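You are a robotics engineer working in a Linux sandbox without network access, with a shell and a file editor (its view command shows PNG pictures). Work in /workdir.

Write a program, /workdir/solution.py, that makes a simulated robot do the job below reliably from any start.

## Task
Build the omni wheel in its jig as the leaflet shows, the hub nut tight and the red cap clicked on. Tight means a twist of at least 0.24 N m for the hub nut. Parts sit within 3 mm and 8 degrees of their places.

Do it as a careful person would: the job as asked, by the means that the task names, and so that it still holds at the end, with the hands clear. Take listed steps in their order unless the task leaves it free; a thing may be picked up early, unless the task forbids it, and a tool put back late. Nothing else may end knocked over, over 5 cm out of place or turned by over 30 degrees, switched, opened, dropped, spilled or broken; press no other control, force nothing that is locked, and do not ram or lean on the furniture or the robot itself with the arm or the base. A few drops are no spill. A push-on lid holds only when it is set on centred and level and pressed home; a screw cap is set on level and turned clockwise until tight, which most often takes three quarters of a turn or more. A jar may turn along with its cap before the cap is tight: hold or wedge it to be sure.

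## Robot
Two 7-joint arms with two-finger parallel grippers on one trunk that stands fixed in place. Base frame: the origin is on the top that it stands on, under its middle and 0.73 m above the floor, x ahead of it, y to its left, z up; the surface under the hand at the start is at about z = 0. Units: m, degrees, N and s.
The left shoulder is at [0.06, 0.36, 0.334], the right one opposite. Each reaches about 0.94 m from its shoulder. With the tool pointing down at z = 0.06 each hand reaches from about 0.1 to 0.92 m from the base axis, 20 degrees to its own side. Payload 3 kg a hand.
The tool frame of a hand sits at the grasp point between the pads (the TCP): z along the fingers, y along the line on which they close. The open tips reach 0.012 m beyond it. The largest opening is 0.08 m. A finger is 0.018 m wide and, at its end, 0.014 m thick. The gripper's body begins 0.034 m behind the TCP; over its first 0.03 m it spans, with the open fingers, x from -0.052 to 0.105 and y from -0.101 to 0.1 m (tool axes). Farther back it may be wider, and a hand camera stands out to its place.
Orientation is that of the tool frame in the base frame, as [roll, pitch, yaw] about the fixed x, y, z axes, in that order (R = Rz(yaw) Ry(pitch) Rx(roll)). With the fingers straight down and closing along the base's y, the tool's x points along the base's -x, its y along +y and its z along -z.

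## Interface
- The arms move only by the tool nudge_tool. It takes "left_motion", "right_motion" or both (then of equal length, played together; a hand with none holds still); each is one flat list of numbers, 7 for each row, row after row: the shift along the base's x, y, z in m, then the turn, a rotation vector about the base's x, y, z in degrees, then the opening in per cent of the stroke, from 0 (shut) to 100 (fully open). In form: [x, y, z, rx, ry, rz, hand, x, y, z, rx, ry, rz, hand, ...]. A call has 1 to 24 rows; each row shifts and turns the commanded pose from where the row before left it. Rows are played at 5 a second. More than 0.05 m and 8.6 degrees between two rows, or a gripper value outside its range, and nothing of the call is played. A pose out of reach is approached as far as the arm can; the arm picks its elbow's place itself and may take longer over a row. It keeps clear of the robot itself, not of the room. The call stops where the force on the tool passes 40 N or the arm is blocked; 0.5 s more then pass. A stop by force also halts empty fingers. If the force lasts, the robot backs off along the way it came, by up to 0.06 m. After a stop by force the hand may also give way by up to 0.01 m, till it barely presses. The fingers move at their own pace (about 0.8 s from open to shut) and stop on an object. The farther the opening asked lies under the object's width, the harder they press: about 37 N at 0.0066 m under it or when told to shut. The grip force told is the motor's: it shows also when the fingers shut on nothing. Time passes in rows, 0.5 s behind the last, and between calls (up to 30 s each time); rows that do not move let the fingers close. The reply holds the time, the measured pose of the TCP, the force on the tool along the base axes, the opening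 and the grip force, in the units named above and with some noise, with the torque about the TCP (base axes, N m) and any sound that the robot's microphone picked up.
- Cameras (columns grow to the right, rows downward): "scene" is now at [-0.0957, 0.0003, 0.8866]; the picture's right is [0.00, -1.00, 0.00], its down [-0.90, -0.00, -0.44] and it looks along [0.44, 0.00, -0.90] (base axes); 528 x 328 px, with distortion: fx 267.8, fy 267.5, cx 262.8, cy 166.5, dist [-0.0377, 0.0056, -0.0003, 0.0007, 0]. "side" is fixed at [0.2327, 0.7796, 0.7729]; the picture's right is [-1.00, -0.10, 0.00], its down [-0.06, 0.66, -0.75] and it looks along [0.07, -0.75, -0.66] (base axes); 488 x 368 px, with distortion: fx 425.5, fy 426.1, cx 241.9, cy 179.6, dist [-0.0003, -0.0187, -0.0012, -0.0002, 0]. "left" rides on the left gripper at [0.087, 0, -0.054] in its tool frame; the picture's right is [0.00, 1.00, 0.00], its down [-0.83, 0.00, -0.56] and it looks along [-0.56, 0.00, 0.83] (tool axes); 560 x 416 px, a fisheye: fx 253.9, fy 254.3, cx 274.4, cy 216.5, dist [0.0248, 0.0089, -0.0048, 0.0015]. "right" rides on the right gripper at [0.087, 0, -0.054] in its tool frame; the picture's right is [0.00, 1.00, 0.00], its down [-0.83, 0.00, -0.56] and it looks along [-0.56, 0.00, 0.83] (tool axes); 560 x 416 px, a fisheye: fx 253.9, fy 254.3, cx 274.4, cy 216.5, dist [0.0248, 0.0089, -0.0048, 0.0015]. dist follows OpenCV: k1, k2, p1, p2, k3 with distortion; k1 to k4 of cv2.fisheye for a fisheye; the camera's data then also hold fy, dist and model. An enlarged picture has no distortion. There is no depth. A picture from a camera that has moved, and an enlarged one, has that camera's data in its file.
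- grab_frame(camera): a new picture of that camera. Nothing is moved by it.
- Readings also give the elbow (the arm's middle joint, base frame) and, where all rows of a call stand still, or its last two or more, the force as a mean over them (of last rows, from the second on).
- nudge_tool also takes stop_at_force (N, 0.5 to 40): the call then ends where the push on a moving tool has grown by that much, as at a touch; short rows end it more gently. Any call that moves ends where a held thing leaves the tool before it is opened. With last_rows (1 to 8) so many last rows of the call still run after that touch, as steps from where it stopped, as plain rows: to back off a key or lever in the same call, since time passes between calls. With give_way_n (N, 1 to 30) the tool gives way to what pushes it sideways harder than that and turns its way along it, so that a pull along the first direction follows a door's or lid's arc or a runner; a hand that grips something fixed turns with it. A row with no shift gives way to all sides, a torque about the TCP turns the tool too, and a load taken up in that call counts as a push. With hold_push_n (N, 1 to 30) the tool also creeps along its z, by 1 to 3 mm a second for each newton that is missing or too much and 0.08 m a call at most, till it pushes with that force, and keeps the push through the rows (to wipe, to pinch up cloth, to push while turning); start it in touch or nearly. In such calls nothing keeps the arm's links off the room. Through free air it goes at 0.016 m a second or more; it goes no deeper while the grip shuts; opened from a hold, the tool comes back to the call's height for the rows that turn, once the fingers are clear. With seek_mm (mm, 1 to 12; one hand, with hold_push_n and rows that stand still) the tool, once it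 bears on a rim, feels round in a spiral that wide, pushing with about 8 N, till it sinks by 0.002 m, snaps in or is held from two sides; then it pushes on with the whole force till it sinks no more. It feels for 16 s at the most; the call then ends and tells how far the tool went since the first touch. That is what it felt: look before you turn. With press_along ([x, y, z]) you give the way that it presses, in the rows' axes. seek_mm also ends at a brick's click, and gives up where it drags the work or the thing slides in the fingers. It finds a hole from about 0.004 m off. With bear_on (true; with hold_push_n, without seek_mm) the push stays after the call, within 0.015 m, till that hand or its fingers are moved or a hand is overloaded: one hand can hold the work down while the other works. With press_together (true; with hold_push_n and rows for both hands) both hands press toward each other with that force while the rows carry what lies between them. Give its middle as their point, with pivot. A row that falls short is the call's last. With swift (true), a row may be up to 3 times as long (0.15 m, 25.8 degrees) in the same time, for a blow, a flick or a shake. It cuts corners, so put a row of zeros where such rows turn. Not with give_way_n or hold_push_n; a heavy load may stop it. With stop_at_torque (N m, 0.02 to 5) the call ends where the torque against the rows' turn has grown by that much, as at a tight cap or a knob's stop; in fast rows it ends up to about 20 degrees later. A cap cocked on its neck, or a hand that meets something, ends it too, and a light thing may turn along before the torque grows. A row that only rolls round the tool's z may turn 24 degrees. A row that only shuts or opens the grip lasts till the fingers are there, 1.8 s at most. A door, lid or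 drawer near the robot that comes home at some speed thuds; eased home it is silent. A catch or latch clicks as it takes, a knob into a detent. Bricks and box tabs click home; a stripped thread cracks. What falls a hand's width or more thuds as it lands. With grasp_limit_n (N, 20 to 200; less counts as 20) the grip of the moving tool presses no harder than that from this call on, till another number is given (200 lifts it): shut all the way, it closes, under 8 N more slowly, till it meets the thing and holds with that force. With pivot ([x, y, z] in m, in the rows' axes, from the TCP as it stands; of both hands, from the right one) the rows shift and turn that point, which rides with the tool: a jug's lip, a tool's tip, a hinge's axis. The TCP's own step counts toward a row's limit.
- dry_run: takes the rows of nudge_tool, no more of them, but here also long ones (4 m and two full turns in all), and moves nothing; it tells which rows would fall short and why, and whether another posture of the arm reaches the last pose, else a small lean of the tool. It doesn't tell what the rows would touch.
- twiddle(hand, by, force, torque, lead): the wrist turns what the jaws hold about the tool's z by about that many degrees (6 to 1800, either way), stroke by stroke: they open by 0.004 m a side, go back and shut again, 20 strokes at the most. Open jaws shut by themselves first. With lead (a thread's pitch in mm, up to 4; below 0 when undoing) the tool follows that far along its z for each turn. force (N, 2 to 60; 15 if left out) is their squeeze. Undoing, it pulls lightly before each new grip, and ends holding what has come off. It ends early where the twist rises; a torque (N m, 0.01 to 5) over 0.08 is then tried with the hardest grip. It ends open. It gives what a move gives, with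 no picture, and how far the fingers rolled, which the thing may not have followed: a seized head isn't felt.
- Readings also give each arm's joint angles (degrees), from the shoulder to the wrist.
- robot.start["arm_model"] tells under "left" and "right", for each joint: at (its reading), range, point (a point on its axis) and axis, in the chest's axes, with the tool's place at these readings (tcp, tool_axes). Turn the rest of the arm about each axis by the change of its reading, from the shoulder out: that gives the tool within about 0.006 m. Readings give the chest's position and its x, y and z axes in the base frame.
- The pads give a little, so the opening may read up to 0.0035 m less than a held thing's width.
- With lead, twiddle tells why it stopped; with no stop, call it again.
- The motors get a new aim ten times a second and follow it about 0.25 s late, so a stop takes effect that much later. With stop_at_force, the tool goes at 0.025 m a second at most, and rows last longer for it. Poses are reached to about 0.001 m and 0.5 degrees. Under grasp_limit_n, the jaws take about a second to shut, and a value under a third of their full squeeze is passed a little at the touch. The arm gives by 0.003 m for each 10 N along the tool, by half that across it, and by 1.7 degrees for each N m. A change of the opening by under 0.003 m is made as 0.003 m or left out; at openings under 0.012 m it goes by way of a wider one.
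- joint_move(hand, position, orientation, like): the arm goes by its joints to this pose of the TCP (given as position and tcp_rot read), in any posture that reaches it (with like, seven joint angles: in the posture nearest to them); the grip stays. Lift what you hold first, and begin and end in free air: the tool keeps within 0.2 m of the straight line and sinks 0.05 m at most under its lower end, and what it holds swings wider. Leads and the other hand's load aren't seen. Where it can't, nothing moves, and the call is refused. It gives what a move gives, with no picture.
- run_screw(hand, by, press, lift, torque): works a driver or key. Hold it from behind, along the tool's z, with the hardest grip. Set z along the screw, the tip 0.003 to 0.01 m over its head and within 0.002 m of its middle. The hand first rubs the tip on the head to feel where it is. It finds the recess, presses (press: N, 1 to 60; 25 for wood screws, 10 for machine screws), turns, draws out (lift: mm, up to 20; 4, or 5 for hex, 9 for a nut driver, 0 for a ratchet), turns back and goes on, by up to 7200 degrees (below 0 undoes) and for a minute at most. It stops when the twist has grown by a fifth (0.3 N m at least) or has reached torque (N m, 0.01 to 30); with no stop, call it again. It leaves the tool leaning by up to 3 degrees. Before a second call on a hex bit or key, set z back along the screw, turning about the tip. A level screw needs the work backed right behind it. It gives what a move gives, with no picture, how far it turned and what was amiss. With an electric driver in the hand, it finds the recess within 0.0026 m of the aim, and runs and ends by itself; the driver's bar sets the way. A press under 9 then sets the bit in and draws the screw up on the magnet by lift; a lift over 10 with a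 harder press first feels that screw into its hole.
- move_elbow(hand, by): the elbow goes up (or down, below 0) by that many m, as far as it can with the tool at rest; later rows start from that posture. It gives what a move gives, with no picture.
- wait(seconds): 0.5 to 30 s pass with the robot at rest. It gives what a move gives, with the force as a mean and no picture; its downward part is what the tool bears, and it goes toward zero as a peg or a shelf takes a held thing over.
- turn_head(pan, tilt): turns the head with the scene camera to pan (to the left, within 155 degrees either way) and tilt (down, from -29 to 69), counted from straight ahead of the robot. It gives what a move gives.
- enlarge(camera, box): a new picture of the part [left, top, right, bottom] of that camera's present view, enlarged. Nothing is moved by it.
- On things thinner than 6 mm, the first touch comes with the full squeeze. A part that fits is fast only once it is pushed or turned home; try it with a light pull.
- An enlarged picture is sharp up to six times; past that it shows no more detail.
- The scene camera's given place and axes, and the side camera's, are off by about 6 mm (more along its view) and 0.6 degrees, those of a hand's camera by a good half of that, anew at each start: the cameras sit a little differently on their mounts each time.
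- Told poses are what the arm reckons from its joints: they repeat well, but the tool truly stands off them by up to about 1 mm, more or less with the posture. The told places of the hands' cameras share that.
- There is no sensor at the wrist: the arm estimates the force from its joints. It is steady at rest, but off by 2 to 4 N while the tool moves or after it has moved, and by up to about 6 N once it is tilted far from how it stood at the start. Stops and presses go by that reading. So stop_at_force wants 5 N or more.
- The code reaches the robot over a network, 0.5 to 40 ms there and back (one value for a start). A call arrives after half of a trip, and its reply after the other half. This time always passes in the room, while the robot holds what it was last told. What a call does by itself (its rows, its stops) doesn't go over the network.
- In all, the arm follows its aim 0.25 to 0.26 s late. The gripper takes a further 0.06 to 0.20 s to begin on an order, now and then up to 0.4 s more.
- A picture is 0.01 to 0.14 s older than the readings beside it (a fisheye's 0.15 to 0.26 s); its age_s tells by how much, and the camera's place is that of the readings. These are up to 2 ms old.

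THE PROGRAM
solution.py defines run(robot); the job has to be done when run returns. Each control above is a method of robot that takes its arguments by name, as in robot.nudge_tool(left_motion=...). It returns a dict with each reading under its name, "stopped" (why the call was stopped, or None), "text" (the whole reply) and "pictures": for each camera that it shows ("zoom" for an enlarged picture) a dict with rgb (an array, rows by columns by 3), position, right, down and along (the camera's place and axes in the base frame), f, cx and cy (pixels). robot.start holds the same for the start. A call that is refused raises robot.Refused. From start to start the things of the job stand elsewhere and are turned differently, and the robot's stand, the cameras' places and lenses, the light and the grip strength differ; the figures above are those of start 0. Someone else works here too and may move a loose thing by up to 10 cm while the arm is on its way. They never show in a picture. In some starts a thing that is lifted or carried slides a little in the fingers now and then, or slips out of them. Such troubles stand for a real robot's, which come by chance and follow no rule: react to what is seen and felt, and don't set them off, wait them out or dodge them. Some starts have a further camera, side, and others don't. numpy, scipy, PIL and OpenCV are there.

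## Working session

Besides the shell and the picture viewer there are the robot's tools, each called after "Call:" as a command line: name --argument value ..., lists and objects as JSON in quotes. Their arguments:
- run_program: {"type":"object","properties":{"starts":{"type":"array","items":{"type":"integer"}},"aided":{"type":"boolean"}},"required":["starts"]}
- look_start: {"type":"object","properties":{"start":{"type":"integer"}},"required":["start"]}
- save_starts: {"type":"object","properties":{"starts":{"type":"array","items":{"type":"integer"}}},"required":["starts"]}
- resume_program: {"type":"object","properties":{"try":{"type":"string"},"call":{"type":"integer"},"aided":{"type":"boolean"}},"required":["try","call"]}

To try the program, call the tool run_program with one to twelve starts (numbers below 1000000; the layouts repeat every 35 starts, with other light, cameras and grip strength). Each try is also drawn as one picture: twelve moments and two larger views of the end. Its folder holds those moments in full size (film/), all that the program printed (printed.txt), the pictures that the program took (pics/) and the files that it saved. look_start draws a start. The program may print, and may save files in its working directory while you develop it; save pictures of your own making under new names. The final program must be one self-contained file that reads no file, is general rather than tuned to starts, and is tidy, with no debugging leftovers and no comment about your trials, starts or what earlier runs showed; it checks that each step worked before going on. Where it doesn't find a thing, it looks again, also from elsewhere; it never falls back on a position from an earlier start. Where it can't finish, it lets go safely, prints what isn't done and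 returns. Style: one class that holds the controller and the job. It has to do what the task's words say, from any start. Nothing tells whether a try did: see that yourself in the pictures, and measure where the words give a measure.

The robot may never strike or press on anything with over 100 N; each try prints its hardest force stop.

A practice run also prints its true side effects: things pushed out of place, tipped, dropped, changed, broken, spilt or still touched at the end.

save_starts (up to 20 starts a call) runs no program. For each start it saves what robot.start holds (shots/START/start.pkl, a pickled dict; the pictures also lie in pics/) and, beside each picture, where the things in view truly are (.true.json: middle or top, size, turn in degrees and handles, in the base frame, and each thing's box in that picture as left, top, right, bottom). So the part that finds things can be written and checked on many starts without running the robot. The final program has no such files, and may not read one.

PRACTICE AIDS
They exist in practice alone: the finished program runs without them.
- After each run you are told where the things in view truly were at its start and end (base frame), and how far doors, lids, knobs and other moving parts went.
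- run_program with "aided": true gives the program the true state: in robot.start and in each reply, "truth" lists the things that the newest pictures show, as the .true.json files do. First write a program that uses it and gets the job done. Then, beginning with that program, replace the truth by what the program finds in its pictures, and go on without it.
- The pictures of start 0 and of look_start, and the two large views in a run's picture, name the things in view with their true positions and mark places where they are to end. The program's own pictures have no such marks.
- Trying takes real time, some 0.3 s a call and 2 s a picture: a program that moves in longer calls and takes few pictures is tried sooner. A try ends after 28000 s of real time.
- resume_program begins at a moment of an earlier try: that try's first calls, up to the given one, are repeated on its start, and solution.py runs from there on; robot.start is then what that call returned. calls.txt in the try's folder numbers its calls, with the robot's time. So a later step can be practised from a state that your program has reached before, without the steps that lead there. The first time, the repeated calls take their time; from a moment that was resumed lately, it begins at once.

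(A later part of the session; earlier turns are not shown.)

Call:
run_program --starts '[280,281,287,289,293,295]'

```text
start 280: the program ran to its end; ended at 540 s after 311 calls; force stops 0; side effects: none; picture: runs/039_start280/film.png
truly, at the start (base frame, m): wheel hub middle [0.284, -0.353, 0.046], turned -147.0 degrees; roller carrier middle [0.174, 0.083, 0.008], turned -142.0 degrees; wheel roller middle [0.145, -0.107, 0.02], turned -61.0 degrees; wheel roller middle [0.17, -0.153, 0.02], turned -61.0 degrees; wheel roller middle [0.195, -0.199, 0.02], turned -61.0 degrees; wheel roller middle [0.22, -0.244, 0.02], turned -61.0 degrees; carrier cover middle [0.331, 0.131, 0.01], turned -104.0 degrees; roller carrier middle [0.269, 0.277, 0.008], turned -58.0 degrees; wheel roller middle [0.212, -0.071, 0.02], turned -61.0 degrees; wheel roller middle [0.237, -0.117, 0.02], turned -61.0 degrees; wheel roller middle [0.262, -0.162, 0.02], turned -61.0 degrees; wheel roller middle [0.287, -0.208, 0.02], turned -61.0 degrees; carrier cover middle [0.529, 0.32, 0.01], turned -109.0 degrees; hub nut middle [0.489, -0.351, 0.011], turned -76.0 degrees; hub cap middle [0.43, -0.284, 0.007], turned 52.0 degrees; wheel leaflet middle [0.618, -0.02, 0.133], turned -85.0 degrees
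truly, at the end (base frame, m): wheel hub middle [0.33, 0.0, 0.054], turned -90.0 degrees; roller carrier middle [0.174, 0.083, 0.008], turned -142.0 degrees; wheel roller middle [0.145, -0.107, 0.02], turned -61.0 degrees; wheel roller middle [0.17, -0.153, 0.02], turned -61.0 degrees; wheel roller middle [0.195, -0.199, 0.02], turned -61.0 degrees; wheel roller middle [0.22, -0.244, 0.02], turned -61.0 degrees; carrier cover middle [0.331, 0.131, 0.01], turned -104.0 degrees; roller carrier middle [0.269, 0.277, 0.008], turned -58.0 degrees; wheel roller middle [0.212, -0.071, 0.02], turned -61.0 degrees; wheel roller middle [0.237, -0.117, 0.02], turned -61.0 degrees; wheel roller middle [0.262, -0.162, 0.02], turned -61.0 degrees; wheel roller middle [0.287, -0.208, 0.02], turned -61.0 degrees; carrier cover middle [0.529, 0.32, 0.01], turned -109.0 degrees; hub nut middle [0.32, -0.361, 0.011], turned -71.0 degrees; hub cap middle [0.42, -0.181, 0.007], turned -65.0 degrees
truly, parts that move: second right window handle turns from 0 (shut) to 90 (open) degrees: 0 at the start, 0 to 0 on the way, 0 at the end; second left window handle turns from 0 (shut) to 90 (open) degrees: 0 at the start, 0 to 0 on the way, 0 at the end
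The wheel is built; the nut bore a twist of 0.00 N m.

start 281: the program ran to its end; ended at 1428 s after 1095 calls; force stops 15, the hardest at 53 N; side effects: omni cap is still touched; picture: runs/039_start281/film.png
truly, at the start (base frame, m): wheel hub middle [0.447, 0.006, 0.046], turned -115.0 degrees; roller carrier middle [0.148, 0.099, 0.008], turned -43.0 degrees; wheel roller middle [0.246, -0.038, 0.02], turned -93.0 degrees; wheel roller middle [0.244, -0.09, 0.02], turned -93.0 degrees; wheel roller middle [0.241, -0.142, 0.02], turned -93.0 degrees; wheel roller middle [0.239, -0.194, 0.02], turned -93.0 degrees; carrier cover middle [0.387, 0.258, 0.01], turned -55.0 degrees; roller carrier middle [0.207, 0.317, 0.008], turned 136.0 degrees; wheel roller middle [0.322, -0.042, 0.02], turned -93.0 degrees; wheel roller middle [0.32, -0.094, 0.02], turned -93.0 degrees; wheel roller middle [0.317, -0.146, 0.02], turned -93.0 degrees; wheel roller middle [0.315, -0.198, 0.02], turned -93.0 degrees; carrier cover middle [0.355, 0.457, 0.01], turned 1.0 degrees; hub nut middle [0.094, -0.196, 0.011], turned -52.0 degrees; hub cap middle [0.445, -0.289, 0.007], turned 114.0 degrees; wheel leaflet middle [0.621, 0.148, 0.133], turned -84.0 degrees
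truly, at the end (base frame, m): wheel hub middle [0.33, 0.1, 0.054], turned -90.0 degrees; roller carrier middle [0.148, 0.099, 0.008], turned -43.0 degrees; wheel roller middle [0.246, -0.038, 0.02], turned -93.0 degrees; wheel roller middle [0.244, -0.09, 0.02], turned -93.0 degrees; wheel roller middle [0.241, -0.142, 0.02], turned -93.0 degrees; wheel roller middle [0.239, -0.194, 0.02], turned -93.0 degrees; carrier cover middle [0.387, 0.258, 0.01], turned -55.0 degrees; roller carrier middle [0.207, 0.317, 0.008], turned 136.0 degrees; wheel roller middle [0.322, -0.042, 0.02], turned -93.0 degrees; wheel roller middle [0.32, -0.094, 0.02], turned -93.0 degrees; wheel roller middle [0.317, -0.146, 0.02], turned -93.0 degrees; wheel roller middle [0.315, -0.198, 0.02], turned -93.0 degrees; carrier cover middle [0.355, 0.457, 0.01], turned 1.0 degrees; hub nut middle [0.066, -0.246, 0.013], turned -16.0 degrees; hub cap middle [0.357, -0.36, 0.544], turned 95.0 degrees; second left window handle middle [0.929, 0.408, 0.447], turned to 0.0 degrees (shut 0.0, open 90.0)
truly, parts that move: second right window sash turns from 0 (shut) to 80 (open) degrees: 0 at the start, 0 to 0 on the way, 0 at the end; second left window handle turns from 0 (shut) to 90 (open) degrees: 0 at the start, 0 to 0 on the way, 0 at the end
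Setback: matmul: Input operand 0 does not have enough dimensions (has 0, gufunc core with signature (n?,k),(k,m?)->(n?,m?) requires 1).
Setback: matmul: Input operand 0 does not have enough dimensions (has 0, gufunc core with signature (n?,k),(k,m?)->(n?,m?) requires 1).
Setback: the cap is nowhere to be seen.
Setback: matmul: Input operand 0 does not have enough dimensions (has 0, gufunc core with signature (n?,k),(k,m?)->(n?,m?) requires 1).
Setback: the cap is nowhere to be seen.
Setback: matmul: Input operand 0 does not have enough dimensions (has 0, gufunc core with signature (n?,k),(k,m?)->(n?,m?) requires 1).
Setback: the cap is nowhere to be seen.
Setback: matmul: Input operand 0 does not have enough dimensions (has 0, gufunc core with signature (n?,k),(k,m?)->(n?,m?) requires 1).
Not done: cap, nut, cap.

start 287: the program ran to its end; ended at 1365 s after 1119 calls; force stops 0; side effects: omni cap is still touched; picture: runs/039_start287/film.png
truly, at the start (base frame, m): wheel hub middle [0.476, -0.412, 0.046], turned -72.0 degrees; roller carrier middle [0.139, 0.007, 0.008], turned 54.0 degrees; wheel roller middle [0.281, -0.235, 0.02], turned -95.0 degrees; wheel roller middle [0.276, -0.287, 0.02], turned -95.0 degrees; wheel roller middle [0.272, -0.339, 0.02], turned -95.0 degrees; wheel roller middle [0.268, -0.39, 0.02], turned -95.0 degrees; carrier cover middle [0.086, 0.161, 0.01], turned 50.0 degrees; roller carrier middle [0.379, 0.061, 0.008], turned 176.0 degrees; wheel roller middle [0.356, -0.241, 0.02], turned -95.0 degrees; wheel roller middle [0.352, -0.293, 0.02], turned -95.0 degrees; wheel roller middle [0.348, -0.345, 0.02], turned -95.0 degrees; wheel roller middle [0.344, -0.397, 0.02], turned -95.0 degrees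; carrier cover middle [0.372, 0.236, 0.01], turned 169.0 degrees; hub nut middle [0.473, -0.062, 0.011], turned -44.0 degrees; hub cap middle [0.441, -0.348, 0.007], turned 120.0 degrees; wheel leaflet middle [0.645, -0.1, 0.133], turned -87.0 degrees
truly, at the end (base frame, m): wheel hub middle [0.33, -0.1, 0.054], turned 0.0 degrees; roller carrier middle [0.139, 0.007, 0.008], turned 54.0 degrees; wheel roller middle [0.281, -0.235, 0.02], turned -95.0 degrees; wheel roller middle [0.276, -0.287, 0.02], turned -95.0 degrees; wheel roller middle [0.272, -0.339, 0.02], turned -95.0 degrees; wheel roller middle [0.268, -0.39, 0.02], turned -95.0 degrees; carrier cover middle [0.086, 0.161, 0.01], turned 50.0 degrees; roller carrier middle [0.379, 0.061, 0.008], turned 176.0 degrees; wheel roller middle [0.356, -0.241, 0.02], turned -95.0 degrees; wheel roller middle [0.352, -0.293, 0.02], turned -95.0 degrees; wheel roller middle [0.348, -0.345, 0.02], turned -95.0 degrees; wheel roller middle [0.344, -0.397, 0.02], turned -95.0 degrees; carrier cover middle [0.372, 0.236, 0.01], turned 169.0 degrees; hub nut middle [0.533, -0.115, 0.013], turned 177.0 degrees; hub cap middle [0.358, -0.359, 0.545], turned 125.0 degrees; second left window handle middle [0.929, 0.209, 0.447], turned to 0.0 degrees (shut 0.0, open 90.0)
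truly, parts that move: second left window handle turns from 0 (shut) to 90 (open) degrees: 0 at the start, 0 to 0 on the way, 0 at the end; second right window sash turns from 0 (shut) to 80 (open) degrees: 0 at the start, 0 to 0 on the way, 0 at the end
Setback: matmul: Input operand 0 does not have enough dimensions (has 0, gufunc core with signature (n?,k),(k,m?)->(n?,m?) requires 1).
Setback: matmul: Input operand 0 does not have enough dimensions (has 0, gufunc core with signature (n?,k),(k,m?)->(n?,m?) requires 1).
Setback: the cap is nowhere to be seen.
Setback: matmul: Input operand 0 does not have enough dimensions (has 0, gufunc core with signature (n?,k),(k,m?)->(n?,m?) requires 1).
Setback: the cap is nowhere to be seen.
Setback: matmul: Input operand 0 does not have enough dimensions (has 0, gufunc core with signature (n?,k),(k,m?)->(n?,m?) requires 1).
Setback: the cap is nowhere to be seen.
Setback: matmul: Input operand 0 does not have enough dimensions (has 0, gufunc core with signature (n?,k),(k,m?)->(n?,m?) requires 1).
Not done: cap, nut, cap.

start 289: the program ran to its end; ended at 962 s after 705 calls; force stops 22, the hardest at 53 N; side effects: none; picture: runs/039_start289/film.png
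truly, at the start (base frame, m): wheel hub middle [0.432, -0.216, 0.046], turned -108.0 degrees; roller carrier middle [0.139, 0.152, 0.008], turned 139.0 degrees; wheel roller middle [0.16, -0.043, 0.02], turned -100.0 degrees; wheel roller middle [0.151, -0.094, 0.02], turned -100.0 degrees; wheel roller middle [0.143, -0.145, 0.02], turned -100.0 degrees; wheel roller middle [0.134, -0.197, 0.02], turned -100.0 degrees; carrier cover middle [0.364, 0.259, 0.01], turned 146.0 degrees; roller carrier middle [0.222, 0.496, 0.008], turned 135.0 degrees; wheel roller middle [0.235, -0.056, 0.02], turned -100.0 degrees; wheel roller middle [0.226, -0.107, 0.02], turned -100.0 degrees; wheel roller middle [0.218, -0.158, 0.02], turned -100.0 degrees; wheel roller middle [0.209, -0.209, 0.02], turned -100.0 degrees; carrier cover middle [0.381, 0.41, 0.01], turned -162.0 degrees; hub nut middle [0.358, -0.22, 0.011], turned 29.0 degrees; hub cap middle [0.352, -0.041, 0.007], turned -112.0 degrees; wheel leaflet middle [0.607, 0.085, 0.133], turned -93.0 degrees
truly, at the end (base frame, m): wheel hub middle [0.33, 0.1, 0.054], turned -89.0 degrees; roller carrier middle [0.139, 0.152, 0.008], turned 139.0 degrees; wheel roller middle [0.159, -0.047, 0.02], turned -100.0 degrees; wheel roller middle [0.149, -0.098, 0.02], turned -100.0 degrees; wheel roller middle [0.14, -0.149, 0.02], turned -100.0 degrees; wheel roller middle [0.131, -0.2, 0.02], turned -100.0 degrees; carrier cover middle [0.364, 0.259, 0.01], turned 146.0 degrees; roller carrier middle [0.222, 0.496, 0.008], turned 135.0 degrees; wheel roller middle [0.233, -0.06, 0.02], turned -100.0 degrees; wheel roller middle [0.224, -0.111, 0.02], turned -100.0 degrees; wheel roller middle [0.215, -0.162, 0.02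], turned -100.0 degrees; wheel roller middle [0.206, -0.214, 0.02], turned -100.0 degrees; carrier cover middle [0.381, 0.41, 0.01], turned -162.0 degrees; hub nut middle [0.27, -0.076, 0.013], turned 33.0 degrees; hub cap middle [0.358, -0.038, 0.007], turned -99.0 degrees
The wheel is built; the nut bore a twist of 0.00 N m.

start 293: the program ran to its end; ended at 771 s after 429 calls; force stops 0; side effects: none; picture: runs/039_start293/film.png
truly, at the start (base frame, m): wheel hub middle [0.414, -0.498, 0.046], turned -132.0 degrees; roller carrier middle [0.4, 0.048, 0.008], turned 57.0 degrees; wheel roller middle [0.321, -0.224, 0.02], turned -94.0 degrees; wheel roller middle [0.317, -0.275, 0.02], turned -94.0 degrees; wheel roller middle [0.314, -0.327, 0.02], turned -94.0 degrees; wheel roller middle [0.31, -0.379, 0.02], turned -94.0 degrees; carrier cover middle [0.161, -0.07, 0.01], turned 169.0 degrees; roller carrier middle [0.245, 0.267, 0.008], turned 26.0 degrees; wheel roller middle [0.397, -0.229, 0.02], turned -94.0 degrees; wheel roller middle [0.393, -0.281, 0.02], turned -94.0 degrees; wheel roller middle [0.39, -0.333, 0.02], turned -94.0 degrees; wheel roller middle [0.386, -0.384, 0.02], turned -94.0 degrees; carrier cover middle [0.532, 0.197, 0.01], turned 88.0 degrees; hub nut middle [0.454, -0.14, 0.011], turned -171.0 degrees; hub cap middle [0.524, -0.48, 0.007], turned 175.0 degrees; wheel leaflet middle [0.616, -0.152, 0.133], turned -83.0 degrees
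truly, at the end (base frame, m): wheel hub middle [0.33, -0.1, 0.054], turned -90.0 degrees; roller carrier middle [0.4, 0.048, 0.008], turned 57.0 degrees; wheel roller middle [0.321, -0.224, 0.02], turned -94.0 degrees; wheel roller middle [0.317, -0.275, 0.02], turned -94.0 degrees; wheel roller middle [0.314, -0.327, 0.02], turned -94.0 degrees; wheel roller middle [0.31, -0.379, 0.02], turned -94.0 degrees; carrier cover middle [0.161, -0.07, 0.01], turned 169.0 degrees; roller carrier middle [0.245, 0.267, 0.008], turned 26.0 degrees; wheel roller middle [0.397, -0.229, 0.02], turned -94.0 degrees; wheel roller middle [0.393, -0.281, 0.02], turned -94.0 degrees; wheel roller middle [0.39, -0.333, 0.02], turned -94.0 degrees; wheel roller middle [0.386, -0.384, 0.02], turned -94.0 degrees; carrier cover middle [0.532, 0.197, 0.01], turned 88.0 degrees; hub nut middle [0.28, 0.04, 0.011], turned -60.0 degrees; hub cap middle [0.418, -0.459, 0.013], turned 64.0 degrees
The wheel is built; the nut bore a twist of 0.00 N m.

start 295: the program ran to its end; ended at 594 s after 358 calls; force stops 0; side effects: none; picture: runs/039_start295/film.png
truly, at the start (base frame, m): wheel hub middle [0.438, -0.267, 0.046], turned -124.0 degrees; roller carrier middle [0.171, 0.048, 0.008], turned 121.0 degrees; wheel roller middle [0.21, -0.156, 0.02], turned -67.0 degrees; wheel roller middle [0.23, -0.204, 0.02], turned -67.0 degrees; wheel roller middle [0.251, -0.252, 0.02], turned -67.0 degrees; wheel roller middle [0.271, -0.3, 0.02], turned -67.0 degrees; carrier cover middle [0.368, 0.183, 0.01], turned 113.0 degrees; roller carrier middle [0.21, 0.257, 0.008], turned 137.0 degrees; wheel roller middle [0.28, -0.126, 0.02], turned -67.0 degrees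; wheel roller middle [0.3, -0.174, 0.02], turned -67.0 degrees; wheel roller middle [0.321, -0.222, 0.02], turned -67.0 degrees; wheel roller middle [0.341, -0.27, 0.02], turned -67.0 degrees; carrier cover middle [0.515, 0.314, 0.01], turned 102.0 degrees; hub nut middle [0.486, -0.054, 0.011], turned -115.0 degrees; hub cap middle [0.522, -0.263, 0.007], turned 32.0 degrees; wheel leaflet middle [0.642, -0.007, 0.133], turned -93.0 degrees
truly, at the end (base frame, m): wheel hub middle [0.33, 0.0, 0.054], turned -90.0 degrees; roller carrier middle [0.171, 0.048, 0.008], turned 121.0 degrees; wheel roller middle [0.21, -0.156, 0.02], turned -67.0 degrees; wheel roller middle [0.23, -0.204, 0.02], turned -67.0 degrees; wheel roller middle [0.251, -0.252, 0.02], turned -67.0 degrees; wheel roller middle [0.271, -0.3, 0.02], turned -67.0 degrees; carrier cover middle [0.368, 0.183, 0.01], turned 113.0 degrees; roller carrier middle [0.21, 0.257, 0.008], turned 137.0 degrees; wheel roller middle [0.28, -0.126, 0.02], turned -67.0 degrees; wheel roller middle [0.3, -0.174, 0.02], turned -67.0 degrees; wheel roller middle [0.321, -0.222, 0.02], turned -67.0 degrees; wheel roller middle [0.341, -0.27, 0.02], turned -67.0 degrees; carrier cover middle [0.515, 0.314, 0.01], turned 102.0 degrees; hub nut middle [0.341, 0.32, 0.011], turned 46.0 degrees; hub cap middle [0.4, 0.37, 0.007], turned 79.0 degrees
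The wheel is built; the nut bore a twist of 0.00 N m.
```

```bash
cd /workdir && ls runs | tail -20 && wc -l src/*.py && cat tmp/drop.json && for s in 281 287; do echo "== $s"; grep -nE 'pick|TEST|rests|hits|LOST|set down|stopped|FAILED|Error|File' runs/039_start$s/log.txt | cut -c1-220 | tail -70; done
```

```text
037_start285
037_start287
037_start289
037_start290
037_start293
037_start294
037_start295
037_start298
037_start299
037_start300
038_start285
038_start289
038_start290
038_start298
039_start280
039_start281
039_start287
039_start289
039_start293
039_start295
    98 src/a_geom.py
   209 src/b_shapes.py
   273 src/c_vision.py
   124 src/d_arm.py
   139 src/e_parts.py
  1001 src/f_job.py
  1844 total
{"flip":"mix","least":2,"height":0.13}
== 281
324:1113.5       hits cap
327:1126.2       hits cap
329:1136.4       hits cap
330:1144.2       hits cap
331:1152.5       hits cap
332:1155.9       hits cap
333:1164.1       hits cap
334:1172.4       hits cap
335:1180.5       hits cap
336:1187.7       hits cap
337:1200.4       hits cap
338:1211.6       hits cap
339:1223.7       hits cap
340:1236.3       hits cap
341:1236.3 FAILED the cap is nowhere to be seen Traceback (most recent call last):
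342:  File "solution.py", line 1831, in trouble_with
345:  File "solution.py", line 1821, in go_on
348:  File "solution.py", line 1498, in test_flip
351:  File "solution.py", line 1794, in do_step
353:  File "solution.py", line 1353, in choose
356:  File "solution.py", line 1282, in search_again
357:    raise RuntimeError(f"the {thing.name} is nowhere to be seen")
358:RuntimeError: the cap is nowhere to be seen
360:1236.3 FAILED matmul: Input operand 0 does not have enough dimensions (has 0, gufunc core with signature (n?,k),(k,m?)->(n?,m?) requires 1) Traceback (most recent call last):
361:  File "solution.py", line 1831, in trouble_with
364:  File "solution.py", line 1807, in withdraw
367:  File "solution.py", line 1582, in set_down
370:  File "solution.py", line 1563, in way_to_free_place
373:  File "solution.py", line 1132, in way_to_seat
376:ValueError: matmul: Input operand 0 does not have enough dimensions (has 0, gufunc core with signature (n?,k),(k,m?)->(n?,m?) requires 1)
379:1244.6       hits rack 0.52(280 -115 87 up1.0) 0.42(282 -63 87 up1.0) 0.38(278 -166 88 up1.0)
380:1244.6       hits blue cover 0.73(385 254 35 up1.0) 0.57(152 99 48 up1.0)
381:1244.6       hits yellow cover 0.76(353 448 1 up1.0) 0.59(210 313 46 up1.0) 0.31(244 -63 5 up1.0)
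382:1244.6       hits blue carrier 0.65(151 98 47 up1.0)
383:1244.6       hits yellow carrier 0.68(209 311 46 up1.0) 0.30(248 -67 87 up1.0) 0.29(320 -72 1 up1.0)
384:1244.6       hits cap
385:1244.6       hits nut 0.54(324 -31 67 up-0.0) 0.52(249 -24 -75 up0.0) 0.51(247 -77 13 up-0.0)
386:1268.7       hits cap
387:1284.3       hits cap
388:1289.4       hits cap
390:1301.9       hits cap
393:1315.7       hits cap
395:1325.0       hits cap
396:1333.5       hits cap
397:1341.8       hits cap
398:1345.8       hits cap
399:1353.9       hits cap
400:1362.8       hits cap
401:1371.0       hits cap
402:1377.5       hits cap
403:1390.5       hits cap
404:1402.9       hits cap
405:1414.8       hits cap
406:1428.0       hits cap
407:1428.0 FAILED the cap is nowhere to be seen Traceback (most recent call last):
408:  File "solution.py", line 1831, in trouble_with
411:  File "solution.py", line 1821, in go_on
414:  File "solution.py", line 1498, in test_flip
417:  File "solution.py", line 1794, in do_step
419:  File "solution.py", line 1353, in choose
422:  File "solution.py", line 1282, in search_again
423:    raise RuntimeError(f"the {thing.name} is nowhere to be seen")
424:RuntimeError: the cap is nowhere to be seen
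426:1428.0 FAILED matmul: Input operand 0 does not have enough dimensions (has 0, gufunc core with signature (n?,k),(k,m?)->(n?,m?) requires 1) Traceback (most recent call last):
427:  File "solution.py", line 1831, in trouble_with
430:  File "solution.py", line 1807, in withdraw
433:  File "solution.py", line 1582, in set_down
436:  File "solution.py", line 1563, in way_to_free_place
439:  File "solution.py", line 1132, in way_to_seat
442:ValueError: matmul: Input operand 0 does not have enough dimensions (has 0, gufunc core with signature (n?,k),(k,m?)->(n?,m?) requires 1)
== 287
290:1051.9       hits cap
292:1063.3       hits cap
295:1074.7       hits cap
297:1084.3       hits cap
300:1092.7       hits cap
301:1100.5       hits cap
302:1104.4       hits cap
303:1113.1       hits cap
304:1121.0       hits cap
305:1128.8       hits cap
306:1139.3       hits cap
307:1143.3       hits cap
308:1154.1       hits cap
309:1167.3       hits cap
310:1178.5       hits cap
311:1178.5 FAILED the cap is nowhere to be seen Traceback (most recent call last):
312:  File "solution.py", line 1831, in trouble_with
315:  File "solution.py", line 1821, in go_on
318:  File "solution.py", line 1498, in test_flip
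321:  File "solution.py", line 1794, in do_step
323:  File "solution.py", line 1353, in choose
326:  File "solution.py", line 1282, in search_again
327:    raise RuntimeError(f"the {thing.name} is nowhere to be seen")
328:RuntimeError: the cap is nowhere to be seen
330:1178.5 FAILED matmul: Input operand 0 does not have enough dimensions (has 0, gufunc core with signature (n?,k),(k,m?)->(n?,m?) requires 1) Traceback (most recent call last):
331:  File "solution.py", line 1831, in trouble_with
334:  File "solution.py", line 1807, in withdraw
337:  File "solution.py", line 1582, in set_down
340:  File "solution.py", line 1563, in way_to_free_place
343:  File "solution.py", line 1132, in way_to_seat
346:ValueError: matmul: Input operand 0 does not have enough dimensions (has 0, gufunc core with signature (n?,k),(k,m?)->(n?,m?) requires 1)
349:1185.9       hits rack 0.61(312 -314 86 up1.0) 0.45(316 -262 86 up1.0) 0.42(308 -365 86 up1.0)
350:1185.9       hits blue cover 0.82(87 158 50 up1.0) 0.54(142 6 55 up1.0) 0.24(92 113 8 up1.0)
351:1185.9       hits yellow cover 0.81(371 234 79 up1.0) 0.63(380 60 -4 up1.0) 0.24(372 194 79 up1.0)
352:1185.9       hits blue carrier 0.66(141 6 55 up1.0)
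353:1185.9       hits yellow carrier 0.76(378 60 86 up1.0)
354:1185.9       hits cap
355:1185.9       hits nut 0.48(95 -318 -111 up-0.0) 0.47(84 -305 -160 up-0.0) 0.44(50 -276 -0 up1.0)
356:1209.9       hits cap
357:1224.6       hits cap
358:1229.4       hits cap
360:1242.4       hits cap
363:1256.7       hits cap
365:1266.5       hits cap
384:1286.5       hits cap
385:1290.4       hits cap
386:1299.1       hits cap
387:1307.8       hits cap
388:1315.9       hits cap
389:1327.7       hits cap
390:1331.4       hits cap
391:1342.8       hits cap
392:1353.8       hits cap
393:1364.4       hits cap
394:1364.4 FAILED the cap is nowhere to be seen Traceback (most recent call last):
395:  File "solution.py", line 1831, in trouble_with
398:  File "solution.py", line 1821, in go_on
401:  File "solution.py", line 1498, in test_flip
404:  File "solution.py", line 1794, in do_step
406:  File "solution.py", line 1353, in choose
409:  File "solution.py", line 1282, in search_again
410:    raise RuntimeError(f"the {thing.name} is nowhere to be seen")
411:RuntimeError: the cap is nowhere to be seen
413:1364.4 FAILED matmul: Input operand 0 does not have enough dimensions (has 0, gufunc core with signature (n?,k),(k,m?)->(n?,m?) requires 1) Traceback (most recent call last):
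414:  File "solution.py", line 1831, in trouble_with
417:  File "solution.py", line 1807, in withdraw
420:  File "solution.py", line 1582, in set_down
423:  File "solution.py", line 1563, in way_to_free_place
426:  File "solution.py", line 1132, in way_to_seat
429:ValueError: matmul: Input operand 0 does not have enough dimensions (has 0, gufunc core with signature (n?,k),(k,m?)->(n?,m?) requires 1)
```

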